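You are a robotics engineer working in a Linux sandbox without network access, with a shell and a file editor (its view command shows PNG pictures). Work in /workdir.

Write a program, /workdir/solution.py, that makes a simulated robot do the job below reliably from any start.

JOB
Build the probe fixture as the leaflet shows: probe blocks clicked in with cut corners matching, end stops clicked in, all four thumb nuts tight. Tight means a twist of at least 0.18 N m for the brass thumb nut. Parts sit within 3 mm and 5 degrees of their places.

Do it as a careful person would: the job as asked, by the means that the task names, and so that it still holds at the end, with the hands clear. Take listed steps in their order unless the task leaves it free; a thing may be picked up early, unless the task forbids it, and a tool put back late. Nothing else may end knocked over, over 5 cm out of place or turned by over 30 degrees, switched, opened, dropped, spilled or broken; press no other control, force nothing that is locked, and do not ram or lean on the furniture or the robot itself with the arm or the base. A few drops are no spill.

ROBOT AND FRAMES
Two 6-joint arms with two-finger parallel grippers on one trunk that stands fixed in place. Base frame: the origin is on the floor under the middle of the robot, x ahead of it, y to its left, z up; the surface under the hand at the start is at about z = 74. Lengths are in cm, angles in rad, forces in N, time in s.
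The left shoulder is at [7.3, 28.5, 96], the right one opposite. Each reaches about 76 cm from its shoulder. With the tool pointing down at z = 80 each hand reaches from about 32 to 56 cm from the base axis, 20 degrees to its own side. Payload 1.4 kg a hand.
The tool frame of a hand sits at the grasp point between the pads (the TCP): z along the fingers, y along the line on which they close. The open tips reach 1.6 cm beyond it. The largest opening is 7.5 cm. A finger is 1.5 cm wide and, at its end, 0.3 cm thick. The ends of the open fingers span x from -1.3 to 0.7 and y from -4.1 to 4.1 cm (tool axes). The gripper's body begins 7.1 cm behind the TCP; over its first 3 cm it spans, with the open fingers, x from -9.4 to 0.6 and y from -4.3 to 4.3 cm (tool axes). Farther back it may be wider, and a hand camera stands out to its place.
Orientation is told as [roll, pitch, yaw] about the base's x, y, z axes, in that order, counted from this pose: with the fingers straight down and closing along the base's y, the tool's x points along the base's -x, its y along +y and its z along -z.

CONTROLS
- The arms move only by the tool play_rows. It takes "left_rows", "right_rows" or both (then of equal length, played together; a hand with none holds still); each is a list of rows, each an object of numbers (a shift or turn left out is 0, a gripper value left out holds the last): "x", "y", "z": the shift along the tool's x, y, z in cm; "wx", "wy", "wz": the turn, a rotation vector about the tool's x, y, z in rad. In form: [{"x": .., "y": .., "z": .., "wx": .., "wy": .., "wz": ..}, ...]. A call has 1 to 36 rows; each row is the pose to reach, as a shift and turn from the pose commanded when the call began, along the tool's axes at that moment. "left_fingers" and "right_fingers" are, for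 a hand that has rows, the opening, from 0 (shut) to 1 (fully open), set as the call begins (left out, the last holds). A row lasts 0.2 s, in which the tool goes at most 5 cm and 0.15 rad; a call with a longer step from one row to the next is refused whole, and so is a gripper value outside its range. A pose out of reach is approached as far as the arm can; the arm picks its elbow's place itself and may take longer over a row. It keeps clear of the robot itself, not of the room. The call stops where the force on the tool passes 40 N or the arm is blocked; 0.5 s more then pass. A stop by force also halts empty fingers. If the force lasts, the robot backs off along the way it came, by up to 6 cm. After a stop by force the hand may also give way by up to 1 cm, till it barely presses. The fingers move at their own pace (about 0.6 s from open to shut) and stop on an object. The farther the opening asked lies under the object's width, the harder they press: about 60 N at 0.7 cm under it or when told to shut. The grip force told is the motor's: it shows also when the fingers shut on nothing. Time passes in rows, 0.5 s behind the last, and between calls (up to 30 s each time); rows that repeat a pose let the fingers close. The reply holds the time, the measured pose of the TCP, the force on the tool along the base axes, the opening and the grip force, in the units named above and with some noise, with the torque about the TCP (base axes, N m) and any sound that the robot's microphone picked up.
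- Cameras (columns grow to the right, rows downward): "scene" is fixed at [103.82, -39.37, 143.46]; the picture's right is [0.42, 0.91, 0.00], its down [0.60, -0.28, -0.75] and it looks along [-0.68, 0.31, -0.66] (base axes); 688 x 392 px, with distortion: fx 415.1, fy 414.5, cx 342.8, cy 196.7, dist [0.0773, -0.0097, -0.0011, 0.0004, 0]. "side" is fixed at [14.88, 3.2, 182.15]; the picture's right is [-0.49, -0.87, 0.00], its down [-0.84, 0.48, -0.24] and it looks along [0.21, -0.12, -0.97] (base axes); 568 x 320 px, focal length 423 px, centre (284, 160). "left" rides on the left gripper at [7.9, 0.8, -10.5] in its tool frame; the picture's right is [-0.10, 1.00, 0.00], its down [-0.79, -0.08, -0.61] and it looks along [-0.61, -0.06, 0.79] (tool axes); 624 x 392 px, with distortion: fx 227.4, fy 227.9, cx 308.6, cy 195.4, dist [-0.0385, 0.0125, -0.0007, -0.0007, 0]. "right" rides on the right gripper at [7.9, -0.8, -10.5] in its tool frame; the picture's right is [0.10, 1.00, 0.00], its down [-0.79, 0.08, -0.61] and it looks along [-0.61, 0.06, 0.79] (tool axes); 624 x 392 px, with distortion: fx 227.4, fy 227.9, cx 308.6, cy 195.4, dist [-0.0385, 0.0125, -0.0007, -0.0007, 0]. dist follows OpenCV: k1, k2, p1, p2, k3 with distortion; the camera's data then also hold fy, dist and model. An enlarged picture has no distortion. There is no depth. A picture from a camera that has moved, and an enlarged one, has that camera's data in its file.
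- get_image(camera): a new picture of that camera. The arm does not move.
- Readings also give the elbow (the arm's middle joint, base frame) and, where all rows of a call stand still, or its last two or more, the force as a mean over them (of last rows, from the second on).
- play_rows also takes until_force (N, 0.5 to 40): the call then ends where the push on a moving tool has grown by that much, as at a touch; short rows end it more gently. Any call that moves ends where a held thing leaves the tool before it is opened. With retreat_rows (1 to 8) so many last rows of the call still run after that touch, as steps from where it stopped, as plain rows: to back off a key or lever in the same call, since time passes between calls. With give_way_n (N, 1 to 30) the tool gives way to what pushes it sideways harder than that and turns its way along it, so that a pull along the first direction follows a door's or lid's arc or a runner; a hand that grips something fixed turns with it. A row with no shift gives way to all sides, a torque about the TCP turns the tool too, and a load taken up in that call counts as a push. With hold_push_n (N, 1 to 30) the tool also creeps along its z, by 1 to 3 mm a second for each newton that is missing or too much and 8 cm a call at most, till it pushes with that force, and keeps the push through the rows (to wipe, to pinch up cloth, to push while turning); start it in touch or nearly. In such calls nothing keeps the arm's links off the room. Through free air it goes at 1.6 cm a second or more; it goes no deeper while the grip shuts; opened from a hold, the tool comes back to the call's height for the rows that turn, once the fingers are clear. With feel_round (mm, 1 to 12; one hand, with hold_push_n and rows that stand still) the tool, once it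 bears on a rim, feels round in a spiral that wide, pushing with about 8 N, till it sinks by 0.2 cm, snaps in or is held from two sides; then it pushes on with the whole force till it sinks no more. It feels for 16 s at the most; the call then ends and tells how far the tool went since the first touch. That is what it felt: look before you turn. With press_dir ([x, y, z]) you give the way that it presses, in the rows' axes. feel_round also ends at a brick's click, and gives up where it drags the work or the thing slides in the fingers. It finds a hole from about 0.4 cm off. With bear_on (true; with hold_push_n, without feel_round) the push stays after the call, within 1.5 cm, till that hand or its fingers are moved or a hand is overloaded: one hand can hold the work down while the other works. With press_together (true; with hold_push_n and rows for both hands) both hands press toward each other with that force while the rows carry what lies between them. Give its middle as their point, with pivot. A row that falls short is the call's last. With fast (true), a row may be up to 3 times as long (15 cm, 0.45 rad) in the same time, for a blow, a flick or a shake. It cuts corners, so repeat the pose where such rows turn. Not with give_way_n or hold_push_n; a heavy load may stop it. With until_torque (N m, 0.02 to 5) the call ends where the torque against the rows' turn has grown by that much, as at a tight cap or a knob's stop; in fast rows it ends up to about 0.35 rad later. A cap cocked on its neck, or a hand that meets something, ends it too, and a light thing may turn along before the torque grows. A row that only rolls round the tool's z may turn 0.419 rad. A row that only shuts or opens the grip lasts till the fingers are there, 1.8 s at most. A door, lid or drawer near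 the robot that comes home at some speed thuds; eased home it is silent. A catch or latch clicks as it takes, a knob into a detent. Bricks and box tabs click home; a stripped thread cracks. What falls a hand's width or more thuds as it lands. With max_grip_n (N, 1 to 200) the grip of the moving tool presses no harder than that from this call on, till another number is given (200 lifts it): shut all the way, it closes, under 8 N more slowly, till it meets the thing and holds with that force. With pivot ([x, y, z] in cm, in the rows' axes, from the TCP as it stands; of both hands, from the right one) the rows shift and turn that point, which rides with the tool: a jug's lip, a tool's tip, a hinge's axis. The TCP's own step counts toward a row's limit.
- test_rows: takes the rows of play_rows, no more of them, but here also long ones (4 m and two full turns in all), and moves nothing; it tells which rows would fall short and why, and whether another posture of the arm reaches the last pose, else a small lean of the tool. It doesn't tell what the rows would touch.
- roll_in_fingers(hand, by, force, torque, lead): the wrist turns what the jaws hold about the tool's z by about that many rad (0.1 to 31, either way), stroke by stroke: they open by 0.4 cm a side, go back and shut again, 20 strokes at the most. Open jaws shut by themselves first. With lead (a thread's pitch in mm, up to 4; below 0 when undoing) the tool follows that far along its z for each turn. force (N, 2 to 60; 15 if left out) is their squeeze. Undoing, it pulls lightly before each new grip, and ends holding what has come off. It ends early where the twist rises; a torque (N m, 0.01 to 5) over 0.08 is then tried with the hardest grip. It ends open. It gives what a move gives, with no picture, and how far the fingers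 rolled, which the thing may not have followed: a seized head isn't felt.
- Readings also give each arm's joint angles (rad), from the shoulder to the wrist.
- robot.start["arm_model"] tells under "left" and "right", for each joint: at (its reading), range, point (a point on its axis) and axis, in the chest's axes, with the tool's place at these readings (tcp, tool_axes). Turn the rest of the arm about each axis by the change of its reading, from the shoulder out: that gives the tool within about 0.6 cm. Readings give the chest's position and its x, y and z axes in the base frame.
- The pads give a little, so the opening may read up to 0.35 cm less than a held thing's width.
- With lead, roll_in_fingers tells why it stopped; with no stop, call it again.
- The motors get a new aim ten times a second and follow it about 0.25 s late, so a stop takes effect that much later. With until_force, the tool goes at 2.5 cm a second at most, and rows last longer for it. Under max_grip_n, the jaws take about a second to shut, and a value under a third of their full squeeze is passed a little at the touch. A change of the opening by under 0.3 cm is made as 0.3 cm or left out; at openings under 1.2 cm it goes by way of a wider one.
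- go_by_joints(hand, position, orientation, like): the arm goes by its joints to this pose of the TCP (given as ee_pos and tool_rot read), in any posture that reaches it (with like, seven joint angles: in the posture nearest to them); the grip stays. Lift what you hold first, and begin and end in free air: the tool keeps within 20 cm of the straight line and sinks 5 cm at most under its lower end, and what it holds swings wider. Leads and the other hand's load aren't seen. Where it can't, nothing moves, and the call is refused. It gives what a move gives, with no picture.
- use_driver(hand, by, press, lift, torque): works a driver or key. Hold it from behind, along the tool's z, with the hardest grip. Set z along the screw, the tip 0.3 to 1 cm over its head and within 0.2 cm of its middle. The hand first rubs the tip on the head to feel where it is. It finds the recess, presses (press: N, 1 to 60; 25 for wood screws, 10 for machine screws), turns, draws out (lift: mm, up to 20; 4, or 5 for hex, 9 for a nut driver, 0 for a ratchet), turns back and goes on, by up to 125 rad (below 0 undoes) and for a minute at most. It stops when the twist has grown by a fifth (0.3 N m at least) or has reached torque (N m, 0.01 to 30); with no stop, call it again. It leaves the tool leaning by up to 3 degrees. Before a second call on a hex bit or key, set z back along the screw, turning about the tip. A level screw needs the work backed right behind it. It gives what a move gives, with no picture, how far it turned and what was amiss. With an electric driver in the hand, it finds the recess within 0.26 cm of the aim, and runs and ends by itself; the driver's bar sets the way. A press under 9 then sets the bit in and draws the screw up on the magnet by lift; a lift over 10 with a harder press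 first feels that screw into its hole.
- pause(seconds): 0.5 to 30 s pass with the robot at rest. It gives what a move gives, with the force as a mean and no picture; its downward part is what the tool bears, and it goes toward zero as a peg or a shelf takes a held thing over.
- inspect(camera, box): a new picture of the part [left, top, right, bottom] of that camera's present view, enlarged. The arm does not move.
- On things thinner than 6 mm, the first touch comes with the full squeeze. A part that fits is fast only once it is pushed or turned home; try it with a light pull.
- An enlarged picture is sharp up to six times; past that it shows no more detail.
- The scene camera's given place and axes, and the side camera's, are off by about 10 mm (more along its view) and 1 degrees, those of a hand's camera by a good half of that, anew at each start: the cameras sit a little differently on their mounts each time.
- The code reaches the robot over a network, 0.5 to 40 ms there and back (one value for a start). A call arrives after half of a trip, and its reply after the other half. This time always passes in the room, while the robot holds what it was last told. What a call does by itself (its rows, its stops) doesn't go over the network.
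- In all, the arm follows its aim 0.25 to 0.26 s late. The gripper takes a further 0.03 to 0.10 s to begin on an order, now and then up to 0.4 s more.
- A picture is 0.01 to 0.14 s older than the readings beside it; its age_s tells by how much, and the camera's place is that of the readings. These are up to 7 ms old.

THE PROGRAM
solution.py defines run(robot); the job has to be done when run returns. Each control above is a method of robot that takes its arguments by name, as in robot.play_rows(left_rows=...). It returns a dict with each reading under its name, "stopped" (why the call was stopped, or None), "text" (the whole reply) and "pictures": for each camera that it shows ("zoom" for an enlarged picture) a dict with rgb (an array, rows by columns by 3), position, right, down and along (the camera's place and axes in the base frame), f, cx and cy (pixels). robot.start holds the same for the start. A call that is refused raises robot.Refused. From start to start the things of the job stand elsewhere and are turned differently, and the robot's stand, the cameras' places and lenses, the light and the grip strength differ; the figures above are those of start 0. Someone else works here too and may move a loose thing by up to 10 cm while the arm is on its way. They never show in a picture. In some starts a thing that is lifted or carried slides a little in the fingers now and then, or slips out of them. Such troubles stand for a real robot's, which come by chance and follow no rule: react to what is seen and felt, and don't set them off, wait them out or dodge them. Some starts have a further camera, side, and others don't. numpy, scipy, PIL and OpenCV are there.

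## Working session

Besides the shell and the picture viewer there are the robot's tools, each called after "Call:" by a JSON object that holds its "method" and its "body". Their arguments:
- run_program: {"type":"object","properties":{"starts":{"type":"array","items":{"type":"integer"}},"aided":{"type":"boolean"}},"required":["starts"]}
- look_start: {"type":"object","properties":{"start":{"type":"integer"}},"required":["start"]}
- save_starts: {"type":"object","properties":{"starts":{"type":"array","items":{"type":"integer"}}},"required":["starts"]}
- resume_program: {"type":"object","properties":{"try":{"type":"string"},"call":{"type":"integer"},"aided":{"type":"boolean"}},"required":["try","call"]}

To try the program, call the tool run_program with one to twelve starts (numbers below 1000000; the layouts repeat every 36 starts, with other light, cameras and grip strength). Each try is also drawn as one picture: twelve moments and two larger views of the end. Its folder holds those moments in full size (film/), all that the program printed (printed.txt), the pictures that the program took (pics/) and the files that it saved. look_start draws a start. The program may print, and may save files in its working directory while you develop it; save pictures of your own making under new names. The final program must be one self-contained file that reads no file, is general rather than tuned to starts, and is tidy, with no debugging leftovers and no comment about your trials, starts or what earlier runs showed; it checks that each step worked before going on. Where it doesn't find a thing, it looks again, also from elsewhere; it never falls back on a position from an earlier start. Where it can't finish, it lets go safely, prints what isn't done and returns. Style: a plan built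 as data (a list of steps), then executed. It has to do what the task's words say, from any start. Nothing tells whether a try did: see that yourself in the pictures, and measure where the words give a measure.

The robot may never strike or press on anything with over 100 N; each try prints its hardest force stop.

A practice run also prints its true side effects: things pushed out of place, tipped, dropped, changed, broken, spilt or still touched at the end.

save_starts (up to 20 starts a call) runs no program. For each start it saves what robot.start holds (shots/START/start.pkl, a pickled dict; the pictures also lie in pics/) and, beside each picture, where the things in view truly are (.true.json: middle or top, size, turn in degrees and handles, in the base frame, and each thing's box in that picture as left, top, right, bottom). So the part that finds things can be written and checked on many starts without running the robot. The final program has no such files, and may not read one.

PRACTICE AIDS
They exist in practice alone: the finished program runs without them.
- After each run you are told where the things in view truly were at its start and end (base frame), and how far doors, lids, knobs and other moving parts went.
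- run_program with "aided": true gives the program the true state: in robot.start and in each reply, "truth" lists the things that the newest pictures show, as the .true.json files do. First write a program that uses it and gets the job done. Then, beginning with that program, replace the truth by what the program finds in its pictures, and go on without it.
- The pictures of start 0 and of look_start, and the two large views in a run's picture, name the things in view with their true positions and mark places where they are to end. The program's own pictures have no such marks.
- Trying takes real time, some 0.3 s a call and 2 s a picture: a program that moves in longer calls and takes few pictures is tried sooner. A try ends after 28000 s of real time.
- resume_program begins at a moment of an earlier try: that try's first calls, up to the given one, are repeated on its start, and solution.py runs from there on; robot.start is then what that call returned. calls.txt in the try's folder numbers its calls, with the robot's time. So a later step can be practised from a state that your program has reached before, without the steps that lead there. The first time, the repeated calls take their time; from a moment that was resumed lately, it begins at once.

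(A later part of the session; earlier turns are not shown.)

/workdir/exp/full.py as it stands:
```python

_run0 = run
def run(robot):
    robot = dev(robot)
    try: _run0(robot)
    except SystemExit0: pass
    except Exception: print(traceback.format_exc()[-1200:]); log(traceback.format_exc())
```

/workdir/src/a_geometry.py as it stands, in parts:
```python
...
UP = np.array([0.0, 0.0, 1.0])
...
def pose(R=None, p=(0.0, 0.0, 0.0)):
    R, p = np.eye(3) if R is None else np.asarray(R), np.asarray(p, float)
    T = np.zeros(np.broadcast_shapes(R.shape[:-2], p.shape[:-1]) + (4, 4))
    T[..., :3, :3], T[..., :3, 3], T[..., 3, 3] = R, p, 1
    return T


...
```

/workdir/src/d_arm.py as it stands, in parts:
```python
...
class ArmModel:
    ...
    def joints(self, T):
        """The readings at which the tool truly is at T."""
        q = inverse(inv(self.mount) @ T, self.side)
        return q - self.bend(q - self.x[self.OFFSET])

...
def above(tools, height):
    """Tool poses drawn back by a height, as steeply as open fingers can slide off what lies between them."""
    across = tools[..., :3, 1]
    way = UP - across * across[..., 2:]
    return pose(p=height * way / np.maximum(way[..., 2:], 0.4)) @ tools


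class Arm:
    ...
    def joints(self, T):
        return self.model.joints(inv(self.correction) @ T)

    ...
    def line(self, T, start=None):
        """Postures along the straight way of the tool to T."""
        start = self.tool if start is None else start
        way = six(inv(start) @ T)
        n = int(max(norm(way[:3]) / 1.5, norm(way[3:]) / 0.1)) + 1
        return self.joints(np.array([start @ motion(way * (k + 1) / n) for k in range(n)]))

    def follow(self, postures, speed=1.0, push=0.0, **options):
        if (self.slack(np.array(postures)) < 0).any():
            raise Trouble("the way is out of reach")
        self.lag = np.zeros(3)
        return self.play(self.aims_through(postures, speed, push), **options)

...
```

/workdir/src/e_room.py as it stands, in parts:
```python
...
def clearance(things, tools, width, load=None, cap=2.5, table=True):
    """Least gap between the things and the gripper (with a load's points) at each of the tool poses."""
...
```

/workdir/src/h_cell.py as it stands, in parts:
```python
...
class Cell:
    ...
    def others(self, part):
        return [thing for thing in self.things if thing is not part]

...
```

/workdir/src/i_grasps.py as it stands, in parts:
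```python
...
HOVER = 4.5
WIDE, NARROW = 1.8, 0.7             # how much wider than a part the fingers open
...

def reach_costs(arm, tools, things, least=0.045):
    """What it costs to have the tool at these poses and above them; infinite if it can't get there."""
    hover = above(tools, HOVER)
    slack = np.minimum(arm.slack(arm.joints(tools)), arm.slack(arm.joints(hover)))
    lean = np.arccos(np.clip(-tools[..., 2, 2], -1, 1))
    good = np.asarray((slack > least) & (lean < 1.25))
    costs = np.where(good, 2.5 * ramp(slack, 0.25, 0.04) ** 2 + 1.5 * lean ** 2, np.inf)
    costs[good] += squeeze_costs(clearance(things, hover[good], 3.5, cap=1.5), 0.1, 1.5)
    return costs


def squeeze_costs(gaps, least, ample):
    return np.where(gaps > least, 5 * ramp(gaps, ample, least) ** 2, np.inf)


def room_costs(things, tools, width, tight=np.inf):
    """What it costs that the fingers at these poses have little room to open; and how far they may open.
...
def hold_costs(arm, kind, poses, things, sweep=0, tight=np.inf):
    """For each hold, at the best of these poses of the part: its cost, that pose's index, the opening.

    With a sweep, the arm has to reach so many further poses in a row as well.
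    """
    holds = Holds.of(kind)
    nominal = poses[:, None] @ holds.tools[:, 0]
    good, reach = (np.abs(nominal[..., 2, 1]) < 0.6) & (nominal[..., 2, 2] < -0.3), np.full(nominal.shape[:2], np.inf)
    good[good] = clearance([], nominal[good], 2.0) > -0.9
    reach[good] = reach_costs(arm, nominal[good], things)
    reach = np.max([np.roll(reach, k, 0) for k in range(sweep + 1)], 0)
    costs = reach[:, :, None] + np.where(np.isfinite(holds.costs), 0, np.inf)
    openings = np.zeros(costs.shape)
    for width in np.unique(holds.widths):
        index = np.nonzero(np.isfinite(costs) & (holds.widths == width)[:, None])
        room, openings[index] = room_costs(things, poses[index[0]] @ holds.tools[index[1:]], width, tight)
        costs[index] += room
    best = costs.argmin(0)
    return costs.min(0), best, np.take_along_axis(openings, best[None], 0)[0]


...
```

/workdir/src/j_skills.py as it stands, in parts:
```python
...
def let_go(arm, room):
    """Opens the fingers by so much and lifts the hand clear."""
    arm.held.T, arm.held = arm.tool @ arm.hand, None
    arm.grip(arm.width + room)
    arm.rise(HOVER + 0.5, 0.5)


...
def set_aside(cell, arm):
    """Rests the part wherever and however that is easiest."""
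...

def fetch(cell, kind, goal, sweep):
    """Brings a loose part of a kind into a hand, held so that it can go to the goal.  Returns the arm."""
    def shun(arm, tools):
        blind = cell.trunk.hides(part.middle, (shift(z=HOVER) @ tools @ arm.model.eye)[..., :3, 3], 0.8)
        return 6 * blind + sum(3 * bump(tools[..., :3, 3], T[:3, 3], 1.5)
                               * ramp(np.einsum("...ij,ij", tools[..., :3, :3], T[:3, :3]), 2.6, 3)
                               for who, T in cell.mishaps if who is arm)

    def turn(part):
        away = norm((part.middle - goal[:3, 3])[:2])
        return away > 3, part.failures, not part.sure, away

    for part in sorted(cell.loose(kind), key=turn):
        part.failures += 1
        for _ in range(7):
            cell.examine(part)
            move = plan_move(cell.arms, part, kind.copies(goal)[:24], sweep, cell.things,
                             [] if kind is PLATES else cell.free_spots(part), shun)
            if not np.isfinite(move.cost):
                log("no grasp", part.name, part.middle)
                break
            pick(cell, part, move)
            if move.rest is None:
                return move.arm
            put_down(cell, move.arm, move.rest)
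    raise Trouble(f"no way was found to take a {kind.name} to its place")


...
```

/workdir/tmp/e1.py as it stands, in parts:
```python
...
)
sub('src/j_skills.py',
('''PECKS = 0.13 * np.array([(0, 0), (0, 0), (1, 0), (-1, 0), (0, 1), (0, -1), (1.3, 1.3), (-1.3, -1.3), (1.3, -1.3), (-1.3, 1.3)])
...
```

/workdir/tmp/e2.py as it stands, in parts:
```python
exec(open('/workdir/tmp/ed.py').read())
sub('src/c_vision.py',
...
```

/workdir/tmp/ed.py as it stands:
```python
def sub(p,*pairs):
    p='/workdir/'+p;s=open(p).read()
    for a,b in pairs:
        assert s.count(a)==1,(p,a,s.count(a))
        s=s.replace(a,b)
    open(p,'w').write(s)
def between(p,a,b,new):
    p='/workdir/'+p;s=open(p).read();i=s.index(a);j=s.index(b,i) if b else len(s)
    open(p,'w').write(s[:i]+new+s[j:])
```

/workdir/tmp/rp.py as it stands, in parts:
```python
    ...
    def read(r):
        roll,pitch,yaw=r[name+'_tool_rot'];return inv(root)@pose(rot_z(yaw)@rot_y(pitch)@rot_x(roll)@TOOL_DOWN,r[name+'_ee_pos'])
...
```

```bash
cd /workdir && export OMP_NUM_THREADS=1 && cat > tmp/e.py <<'E'
exec(open('/workdir/tmp/ed.py').read())
sub('src/i_grasps.py',
('''def reach_costs(arm, tools, things, least=0.045):
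    """What it costs to have the tool at these poses and above them; infinite if it can't get there."""
    hover = above(tools, HOVER)
    slack = np.minimum(arm.slack(arm.joints(tools)), arm.slack(arm.joints(hover)))
    lean''','''def leeway(arm, tools):
    """The joints' slack with the tool at these poses and above them."""
    return np.minimum(arm.slack(arm.joints(tools)), arm.slack(arm.joints(above(tools, HOVER))))


def reach_costs(arm, tools, things, least=0.045):
    """What it costs to have the tool at these poses and above them; infinite if it can't get there."""
    slack, lean'''),
("slack, lean = np.arccos(","slack, lean = leeway(arm, tools), np.arccos("),
("clearance(things, hover[good], 3.5","clearance(things, above(tools[good], HOVER), 3.5"),
('''        room, openings[index] = room_costs(things, poses[index[0]] @ holds.tools[index[1:]], width, tight)
        costs[index] += room
''','''        tools = poses[index[0]] @ holds.tools[index[1:]]
        room, openings[index] = room_costs(things, tools, width, tight)
        costs[index] += room + squeeze_costs(leeway(arm, tools), 0.03, 0.06)
'''))
E
python3 tmp/e.py; ./dryall 48 45; cat src/h_cell.py
```

```text
48 (L12) cpu 65
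  1 blue  [6.3] [7.8]  
  3 red  [8.5] [8.2]  
  4 spring  [10.1]   
  9 nut  [7.2, 2.9]   
45 (L9) cpu 74
  2 yellow  [12.8, 8.6, 1.7]   
  3 red  [7.4] [8.0]  
  5 spring  [10.3]   


# ---------------------------------------------------------------- the cell: both arms and all that is known

CLUTTER = 3.3   # the height of loose parts
TABLE = np.stack(np.meshgrid(np.arange(-23, 28, 2.0), np.arange(-63, 54, 2.0), [1.0]), -1).reshape(-1, 3)
FINE_TABLE = np.stack(np.meshgrid(np.arange(-24, 29, 0.4), np.arange(-64, 54, 0.4), [0.0]), -1)[:, :, 0]
TILE = np.array([0.6, 0.37])    # half the size of a survey picture, in focal lengths


def bump(points, middle, spread):
    return np.exp(-0.5 * (norm(points[..., :2] - np.asarray(middle)[:2]) / spread) ** 2)


class Cell:
    def __init__(self, robot):
        self.rng = np.random.default_rng(0)
        pics = [Picture(straightened(data), camera_pose(data)) for data in robot.start["pictures"].values()]
        board = spot(pics, "board", TABLE_HEIGHT + BOARD_TOP, BOARD_PATTERN, (48, 4), (18, 18), SMALL_TURNS[3:-3])
        from_base = inv(shift(z=TABLE_HEIGHT) @ board)
        self.arms = [Arm(robot, name, from_base) for name in ("left", "right")]
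        self.out = list(self.arms)
        self.base = Thing("base", BASE, np.eye(4), marks=BASE_MARKS, fixed=True)
        self.leaflet = Thing("leaflet", [box(8, 50, 0, 31, (4, 0))], pose(rot_y(LEAFLET_LEAN), (11.5, 0, 0)), False)
        self.clutter = Thing("clutter", [box(60, 130, 0, CLUTTER)], np.eye(4), False)
        self.trunk = Thing("trunk", [box(34, 89, 70, 86.5)], from_base, False)
        self.things = [self.base, self.leaflet, self.trunk,
                       Thing("surroundings", [box(20, 140, 0, 16, (40, 0)), box(90, 10, 0, 80, (0, -72))], np.eye(4), False)]
        self.forget_views()
        self.hints, self.mishaps = [], []

    def forget_views(self):
        self.wides, self.views, self.seen = [], [], np.zeros(len(TABLE))

    def parts(self, kind):
        return [thing for thing in self.things if isinstance(thing, Part) and thing.kind is kind]

    def missing(self, kinds):
        return [kind for kind in kinds if len(self.parts(kind)) < kind.count]

    def others(self, part):
        return [thing for thing in self.things if thing is not part]

    def named(self, name):
        return next((thing for thing in self.things if thing.name == name), None)

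    # ---- moving about

    def bring_out(self, arm):
        for other in [other for other in self.out if other is not arm]:
            self.park(other)
        self.out = [arm]

    def go(self, arm, T, opening=None):
        """Takes an arm over the loose parts to a pose, with the other arm out of its way."""
        self.bring_out(arm)
        arm.correction = np.eye(4)
        way = route(arm, self.others(arm.held) + [self.clutter], T, round(min(opening or arm.width, MAX_OPENING), 1), arm.load)
        if arm.follow(way, 1.0 if arm.held is None else 0.75, opening=opening):
            raise Trouble(f"the {arm.name} arm was stopped on its way")
        if not norm((inv(arm.read) @ arm.aim)[:3, 3]) < 0.7:
            log("RESYNC", six(inv(arm.read) @ arm.aim))
        arm.relax()

    def go_to_best(self, options):
        """Takes an open hand to the best pose that it can get to.  The options hold a worth, an arm and a pose."""
        for option in sorted(options, key=lambda option: -option[0]):
            try:
                self.go(option[1], option[2], MAX_OPENING)
                return option
            except Trouble:
                continue
        raise Trouble("there is no place to look from")

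    def park(self, arm):
        T = arm.model.mount @ pose(tool_turn(-arm.side * 0.45, 0.2), (28, -arm.side * 12, 100 - arm.root[2, 3]))
        arm.correction = np.eye(4)
        arm.follow(route(arm, self.things + [self.clutter], T, round(arm.width, 1)))
        arm.relax()
        self.out.remove(arm)

    def free_spots(self, part):
        """A few places on the table, at several distances from the arms, where a part can be rested."""
        points = TABLE * [1, 1, 0.3]
        room = np.min([thing.distance(points) - (0 if thing.name in GROUNDS or isinstance(thing, Part) else 9)
                       for thing in self.others(part)] + [points[:, 0] + 24], 0) - norm(part.kind.corners[:, :2]).max()
        away = np.array([norm((points - arm.model.mount[:3, 3])[:, :2]) for arm in self.arms])
        costs = np.array([np.abs(away[k] - far) for k in (0, 1) for far in (32, 44)] + [np.abs(away.max(0) - far) for far in (36, 46)])
        costs = costs + 0.05 * norm(points - part.middle) + 2 * np.maximum(6 - room, 0) + np.where(room > 2, 0, np.inf)
        return np.unique(points[costs.argmin(1)[np.isfinite(costs.min(1))]] * [1, 1, 0], axis=0)

    # ---- knowing where the arm and the parts are

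    def calibrate(self, arm):
        """Lets an arm learn its camera's place from its fingers, and its joints' errors from the board."""
        self.bring_out(arm)
        self.wides += calibrate(arm, self.things + [self.clutter], self.rng, 8)[:4]
        for turn in (0.0, 0.5, -0.5, 1.0):
            with contextlib.suppress(Trouble):
                self.go(arm, arm.model.mount @ pose(tool_turn(turn), (36, -arm.side * 8, 86 - arm.root[2, 3])))
            for opening in (MAX_OPENING, 2.4):
                arm.grip(opening, 2)
                sight_fingers(arm)
            arm.grip(MAX_OPENING)
            if len(arm.model.fingers) >= 2:
                return
        raise Trouble(f"the {arm.name} fingers could not be seen")

    def sight(self, arm):
        """Corrects the arm's pose by the fixed things that its camera shows.  Returns the picture."""
        pic = arm.look()
        if arm.held:
            arm.held.T = arm.tool @ arm.hand
        marked = [thing for thing in self.things if thing.fixed and thing.marks]
        locate(arm, pic, marked, self.things)
        pics_out([pic], "sight", [apply(t.T, m[0]) for t in marked for m in t.marks])
        arm.correction = pic.T @ inv(arm.model.tool(arm.q) @ arm.model.eye)
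        if arm.held:
            arm.held.T = arm.tool @ arm.hand
        return pic

    def see(self, arm, part, prior, reach, pic=None):
        """Refits a part's pose, within `reach` of where it is taken to be, in a picture.  False if it isn't there."""
        before = part.T
        if part.kind is PLATES:
            pic = arm.look()
            T, fit = refit(part, [pic], self.things, prior, reach / 2)
            found, fill = fit.matched > 0.55 and fit.count > 60, 1
        else:
            pic = pic or arm.look_at(part.middle)
            T, fit, fill = track(part.kind, pic, part.T, self.others(part), prior, reach)
            found = fill > 0.5 and (fit.matched > 0.3 or part is arm.held and part.kind is SPRINGS)
        log("see", part.name, six(inv(before) @ T) * [10, 10, 10, 57, 57, 57], f"m {fit.matched:.2f} n {fit.count} fill {fill:.2f}")
        pics_out([pic], f"see {fit.matched:.2f} {fill:.2f}", [apply(T, s) for s in part.solids])
        if found:
            part.T = T
        return found

    def look_from(self, point, part, steepness, merit):
        """Takes a camera to a free place, near a point, whose direction has the best merit.  Returns the arm."""
        options, probes = [], point + box(1.6, 1.6, -0.5, -0.5)[:4]
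        for arm in self.arms:
            tools, q = viewpoints(arm, self.things + [self.clutter], point, 16, 25, self.rng, 1.5, lean=0.6, steepness=steepness)
            if len(tools):
                eyes = (tools @ arm.model.eye)[:, :3, 3]
                hidden = np.any([[thing.hides(probe, eyes) for probe in probes] for thing in self.others(part) if thing.solid], 0)
                worth = merit(unit(eyes - point)) - 3 * hidden.mean(0) - 3 * self.trunk.hides(point, eyes, 0.8) \
                    - 0.25 * np.abs(q - arm.q).max(-1) - (arm not in self.out)
                options += [(worth[k], arm, tools[k]) for k in np.argsort(-worth)[:3]]
        arm = self.go_to_best(options)[1]
        self.sight(arm)
        return arm

    def close_look(self, kinds, point, part=None):
        """Looks at a point from two sides.  Returns the part that is there, if there is one of these kinds."""
        pics, ways = [], [UP]
        for steepness in ((0.7, 0.95), (0.55, 0.9)):
            arm = self.look_from(point, part, steepness, lambda way: 3 * np.minimum(norm(way - ways[-1]), 0.5 * len(ways)))
            pics.append(arm.look_at(point, 9))
            ways.append(unit(arm.camera[:3, 3] - point))
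        return self.newcomer(identify(kinds, pics, point, self.others(part), 0.36), part)

    def newcomer(self, found, sought=None):
        """A part that has been found, unless it is a known one other than the one sought."""
        known = [thing for thing in self.others(sought) if isinstance(thing, Part) and thing.kind is not PLATES]
        return found if found and all(norm(found.middle - other.middle) > 1.2 for other in known) else None

    def examine(self, part):
        """Makes sure of how a loose part lies, and of a block's cut corners."""
        if part.kind is PLATES:
            return
        if not part.sure:
            found = self.close_look(next(kinds for kinds in LOOKS if part.kind in kinds), part.middle, part)
            if not found or found.kind is not part.kind:
                self.lose(part, found)
            if part.keyed:
                found.T = min((found.T, found.T @ pose(rot_z(math.pi))), key=lambda T: -T[:3, 0] @ part.T[:3, 0])
            part.T, part.sure = found.T, True
        if part.kind in BLOCKS and not part.keyed:
            self.read_key(part)

    def read_key(self, part):
        """Turns a block's pose so that its x points to the cut corners."""
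        tray, evidence, ways = self.named("tray"), 0.0, [UP]
        pocket = apply(inv(tray.T), part.T[:3, 3]) if tray else np.zeros(3)
        if min(norm(pocket - [8.25, y, 0.8]) for y in TRAY_COLUMNS) < 0.6:
            evidence = part.T[:3, 0] @ tray.T[:3, 0]
        upright = part.T[2, 2] > 0.7
        while abs(evidence) < 0.55 and len(ways) < 5:
            def merit(way):
                local = way @ part.T[:3, :3]
                return 2 * np.abs(local[:, 0] * local[:, 1]) - 6 * np.abs(local[:, 2] - 0.3 * upright) \
                    + np.min([norm(way - w) for w in ways], 0)

            arm = self.look_from(part.middle, part, (0.3, 0.75 if upright else 1), merit)
            ways.append(unit(arm.camera[:3, 3] - part.middle))
            more = key_evidence(part, arm.look_at(part.middle), self.others(part))
            if more is None:
                self.lose(part)
            evidence += more
            log("key", part.name, ways[-1] @ part.T[:3, :3], round(evidence, 2))
        part.T, part.keyed = part.T @ pose(rot_z(math.pi * (evidence < 0))), True
        log("keyed", part.name, round(yaw_of(part.T) / DEG), part.T[2, :3])

    # ---- searching the table

    def in_view(self, cameras, aims):
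        """Which places of the table pictures around these aims would show from these camera poses."""
        c, aims = apply(inv(cameras), TABLE), (inv(cameras) @ np.r_[aims, 1])[..., None, :3]
        xy = c[..., :2] / np.maximum(c[..., 2:], 1.0)
        middle = np.maximum(aims[..., :2] / aims[..., 2:], [-9, TILE[1] - 0.84])
        way = cameras[..., None, :3, 3] - TABLE
        shown = (np.abs(xy - middle) < TILE * 0.88).all(-1) & (xy[..., 1] < -0.13) & (unit(way)[..., 2] > 0.62) & (norm(way) < 44)
        for k, thing in itertools.product(np.ndindex(cameras.shape[:-2]), (self.leaflet, self.trunk)):
            if thing.solid:
                shown[k][shown[k]] = ~thing.hides(cameras[k][:3, 3], TABLE[shown[k]], 1.0)
        return shown

    def scan(self, likely):
        """Takes a wide and a near view of as many likely places of the table, not seen so far, as it can."""
        wanted, options = likely * 0.3 ** self.seen * ((TABLE[:, 0] < 14) | (np.abs(TABLE[:, 1]) > 18)), []
        for aim in TABLE[self.rng.choice(len(TABLE), 8, p=wanted ** 2 / (wanted ** 2).sum())]:
            for arm in (arm for arm in self.arms if aim[1] * arm.side < 12):
                tools, q = viewpoints(arm, self.things + [self.clutter], aim, 27, 36, self.rng, band=(-0.55, -0.4))
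                if len(tools):
                    effort = 5 + np.abs(q[:50] - arm.q).max(-1) + 4 * (arm not in self.out)
                    worth = self.in_view(tools[:50] @ arm.model.eye, aim) @ wanted / effort
                    options.append((worth.max(), arm, tools[worth.argmax()], aim))
        if not options:
            return
        _, arm, _, aim = self.go_to_best(options)
        self.wides.append(self.sight(arm))
        self.seen += self.in_view(arm.camera, aim)
        c = apply(inv(arm.camera), aim)
        self.views.append(arm.look(apply(arm.camera, 30 * box(*2 * TILE, 1, 1, c[:2] / c[2])), 0))
        pics_out(self.views[-1:], "scan")

    def find_flat(self, thing, height, pattern, middle, span, yaws):
        """Adds a thing that lies flat on the table, if the wide views show it."""
        thing.T = spot(self.wides, "dark", height, pattern, middle, span, yaws)
        thing.T, fit = refit(thing, self.wides, self.things + [thing], prior_of(thing.T, 1.0, 0.005, 0.0003, 0.1), 0.5)
        if fit.matched > 0.5 and fit.count > 150:
            self.things.append(thing)

    def likeliest(self, kinds):
        """The place where the near views best show these kinds' colours with nothing known to account for it."""
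        grid = FINE_TABLE + 1.2 * UP
        for thing in (thing for thing in self.things if thing.name in GROUNDS):
            corner = thing.solids[0].max(0)
            over = (np.abs(apply(inv(thing.T), FINE_TABLE)[..., :2]) < corner[:2]).all(-1)
            grid[over, 2] = np.maximum(grid[over, 2], thing.T[2, 3] + corner[2] + 1.2)
        total, count = np.zeros((2,) + grid.shape[:2], np.float32)
        for pic in self.views:
            uv, grow = pic.project(grid), 0.35 * pic.f / pic.T[2, 3]
            value = np.max([pic.channel(kind.colour.replace("wire", "distant wire")) * (1 - decoys(pic, kind, self.things, grow))
                            for kind in kinds], 0) * (1 - pic.explained)
            seen = pic.inside(uv, 4) & (sample(pic.hidden, uv) == 0) & (pic.depth(grid) > 4) & ~self.trunk.hides(pic.T[:3, 3], grid)
            total, count = total + sample(value, uv) * seen, count + seen
        near = np.min([norm((grid - arm.model.mount[:3, 3])[..., :2]) for arm in self.arms], 0) < 74
        heat = near * cv2.blur(total, (5, 5)) / (cv2.blur(count, (5, 5)) + 0.3)
        log("heat", kinds[0].name, round(float(heat.max()), 2), grid[np.unravel_index(heat.argmax(), heat.shape)])
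        return grid[np.unravel_index(heat.argmax(), heat.shape)] if heat.max() > 0.3 else None

    def gather(self):
        """Adds the things that the views show and that aren't known yet."""
        if not self.named("tray"):
            self.find_flat(Thing("tray", TRAY, marks=TRAY_MARKS, fixed=True), TRAY_TOP, TRAY_PATTERN, (0, -28), (12, 12), SMALL_TURNS)
        if self.missing([PLATES]):
            self.find_flat(Part(PLATES.name, PLATE, marks=PLATE_MARKS, kind=PLATES), PLATE_TOP, PLATE_PATTERN,
                           (-2, 32), (20, 20), np.arange(0, 180, 5) * DEG)
        for kinds in LOOKS:
            for _ in range(14):
                point = self.likeliest(kinds) if self.missing(kinds) else None
                if point is None:
                    break
                pics = [pic for pic in self.views if pic.inside(pic.project(point), 2 * pic.f / pic.T[2, 3])
                        and not sample(pic.hidden, pic.project(point[None]))[0] and not self.trunk.hides(pic.T[:3, 3], point, 0.8)]
                pics = [pic.closeup(point, 8) for pic in sorted(pics, key=lambda pic: norm(pic.T[:3, 3] - point))[:2]]
                part = self.newcomer(pics and identify(kinds, pics, point, self.things, 0.5))
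                with contextlib.suppress(Trouble):
                    part = part or self.close_look(kinds, point)
                if part:
                    self.things.append(part)
                for pic in self.views:
                    pic.paint([point + box(1.6, 1.6, -0.6, 0.6)] + (part.placed() if part else []), 0.35 * pic.f / pic.T[2, 3], pic.explained)

    def search(self, kinds, scans):
        """Looks over the table, first around the hints, till no part of these kinds is missing."""
        x, y = TABLE[:, 0], TABLE[:, 1]
        likely = 0.05 + ((y > -54) & (y < 16)) * any(kind is not PLATES for kind in kinds) \
            + 0.7 * ((y > 20) & (y < 44) & (np.abs(x) < 14)) * (PLATES in kinds) + sum(6 * bump(TABLE, hint, 6) for hint in self.hints)
        for _ in range(scans):
            if not self.missing(kinds):
                self.hints = []
                return
            self.scan(likely)
            if self.leaflet.solid:
                self.gather()

    def survey(self):
        """Calibrates both arms, then finds the leaflet's stand, the tray and all the parts."""
        left, right = self.arms
        self.calibrate(left)
        right.model.told_mount = left.model.mount @ inv(left.root) @ right.root
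        right.model.learn()
        self.calibrate(right)
        boards = [arm.root @ inv(arm.model.mount) for arm in self.arms]
        place = np.mean([T[:3, 3] for T in boards + 2 * [inv(self.trunk.T)]], 0)
        self.trunk.T, self.trunk.solid = inv(pose(rot_z(np.mean([yaw_of(T) for T in boards])), place)), True
        kinds = BLOCKS + [SPRINGS, NUTS, STOPS, PLATES]
        self.search(kinds, 8)
        self.leaflet.solids, self.leaflet.T, self.leaflet.solid = [LEAFLET], find_leaflet(self.wides), True
        log("leaflet", self.leaflet.T[:3, 3], yaw_of(self.leaflet.T) / DEG)
        self.gather()
        self.search(kinds, 14)

    def lose(self, part, found=None):
        """Gives up what is known of a part, so that it is sought again."""
        self.things = self.others(part) + [found] * (found is not None)
        self.hints.append(part.middle)
        self.forget_views()
        raise Trouble(f"the {part.name} is not where it was")

    def loose(self, kind):
        """The parts of a kind that are still to be fitted; sought if one is lost or no known one promises to be taken."""
        if all(part.fixed or part.failures > 2 for part in self.parts(kind)):
            self.search([kind], 16)
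        elif self.hints:
            self.search([kind], 3)
        parts = [part for part in self.parts(kind) if not part.fixed]
        if not parts:
            raise Trouble(f"no {kind.name} was found")
        return parts
```

```bash
cd /workdir && export OMP_NUM_THREADS=1 && cat > tmp/e.py <<'E'
exec(open('/workdir/tmp/ed.py').read())
sub('src/j_skills.py',
('''def fetch(cell, kind, goal, sweep):''','''def set_down_here(cell, arm):
    """Lowers the part as far as there is room and lets go of it."""
    part, tools = arm.held, pose(p=-np.arange(0, 40, 0.25)[:, None] * UP) @ arm.tool
    free = (clearance(cell.others(part), tools[1:], 2.0, arm.load) > -0.1) & (arm.slack(arm.joints(tools[1:])) > 0.01)
    arm.follow(arm.line(tools[np.cumprod(free).sum()]), 0.35)
    let_go(arm, WIDE)
    part.sure = False


def fetch(cell, kind, goal, sweep):'''),
("to take a {kind.name} to its place","to take the {kind.name} to its place"))
sub('src/k_plan.py',
('''        if arm.held:
            set_aside(cell, arm)
''','''        with contextlib.suppress(Trouble):
            if arm.held:
                set_aside(cell, arm)
        if arm.held:
            set_down_here(cell, arm)
'''))
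E
python3 tmp/e.py; cat exp/dev.py exp/dev2.py; echo "ATTEMPTS = 7" > exp/att.py; ./build.sh exp/dev.py exp/dev2.py exp/att.py exp/full.py; df -h /workdir | tail -1; du -sh runs
```

```text
import pickle, time, os, sys, traceback
np.set_printoptions(precision=2, suppress=True, linewidth=200)
_LOG = open('log.txt', 'a', buffering=1)
class Rec:
    """records calls for offline replay"""
    def __init__(s, robot):
        s._r = robot; s.start = robot.start; s.Refused = robot.Refused; s.n = 0; s.t = robot.start.get('t', 0)
        s._f = open('rec.pkl', 'wb'); s._dump(('start', {}, robot.start)); s.npic = 0
    def _dump(s, item):
        name, kw, r = item
        if isinstance(r, dict):
            r = dict(r); r['pictures'] = {k: {**v, 'rgb': cv2.imencode('.png', v['rgb'])[1]} for k, v in (r.get('pictures') or {}).items()}
        pickle.dump((name, kw, r), s._f); s._f.flush()
    def __getattr__(s, name):
        def call(**kw):
            s.n += 1
            try: r = getattr(s._r, name)(**kw)
            except s.Refused as e:
                s._dump((name, kw, str(e))); raise
            s._dump((name, kw, r)); s.t = r.get('t', s.t)
            return r
        return call
_ROBOT = [None]
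def log(*a):
    r = _ROBOT[0]
    print(f'[{r.n} {r.t:.0f}s]' if r else '', *a, file=_LOG)
def dev(robot):
    _ROBOT[0] = robot if 'npic' in vars(robot) else Rec(robot)
    return _ROBOT[0]
def keep(name, obj):
    pickle.dump(obj, open(name + '.pkl', 'wb'))
def packpic(p, **kw):
    return dict(rgb=p.rgb, f=p.f, cx=p.centre[0] + .5, cy=p.centre[1] + .5, T=p.T, **kw)
def _kinds(): return BLOCKS + [SPRINGS, NUTS, STOPS]
def snap(state, tag):
    class P(pickle.Pickler):
        def persistent_id(s, o):
            if isinstance(o, Rec): return 'robot'
            if isinstance(o, Kind): return 'kind:' + o.name
            if isinstance(o, type) and globals().get(o.__name__) is o: return 'class:' + o.__name__
    P(open(f'snap_{tag}.pkl', 'wb')).dump(state)
    log('SNAP', tag, 'call', _ROBOT[0].n)
def restore(robot, path):
    class U(pickle.Unpickler):
        def persistent_load(s, p):
            if p == 'robot': return robot
            return next(k for k in _kinds() if k.name == p[5:]) if p.startswith('kind:') else globals()[p[6:]]
    return U(open('/workdir/runs/' + path, 'rb')).load()

def _kinds(): return BLOCKS + [SPRINGS, NUTS, STOPS, PLATES]
_NP = [0]
import resource
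def pics_out(pics, tag, solids=()):
    if not _ROBOT[0]: return
    for pic in pics:
        im = pic.rgb.copy()
        for so in solids:
            so = so[pic.depth(so) > 1]
            if len(so) > 2: cv2.polylines(im, [cv2.convexHull((np.clip(pic.project(so), -3000, 3000) * 16).astype(np.int32))], True, (255, 0, 255), 1, cv2.LINE_AA, 4)
        t = f'{_ROBOT[0].n} {tag}'
        cv2.putText(im, t, (4, 16), 0, .45, (0, 0, 0), 3); cv2.putText(im, t, (4, 16), 0, .45, (255, 255, 0), 1)
        _NP[0] += 1; cv2.imwrite(f'v{_ROBOT[0].n:04d}_{_NP[0]:04d}.jpg', im[..., ::-1])
def checkpoint(cell, k):
    snap(cell, str(k))
    log('CPU', round(time.process_time()), 'wall', round(time.time() - _T0), 'MB', resource.getrusage(0).ru_maxrss // 1024)
    if k >= STOP_AT: raise SystemExit0()
class SystemExit0(Exception): pass
_T0 = time.time()
STOP_AT = 99
/dev/vda        252G   11G   71G  14% /
9.2G	runs
```

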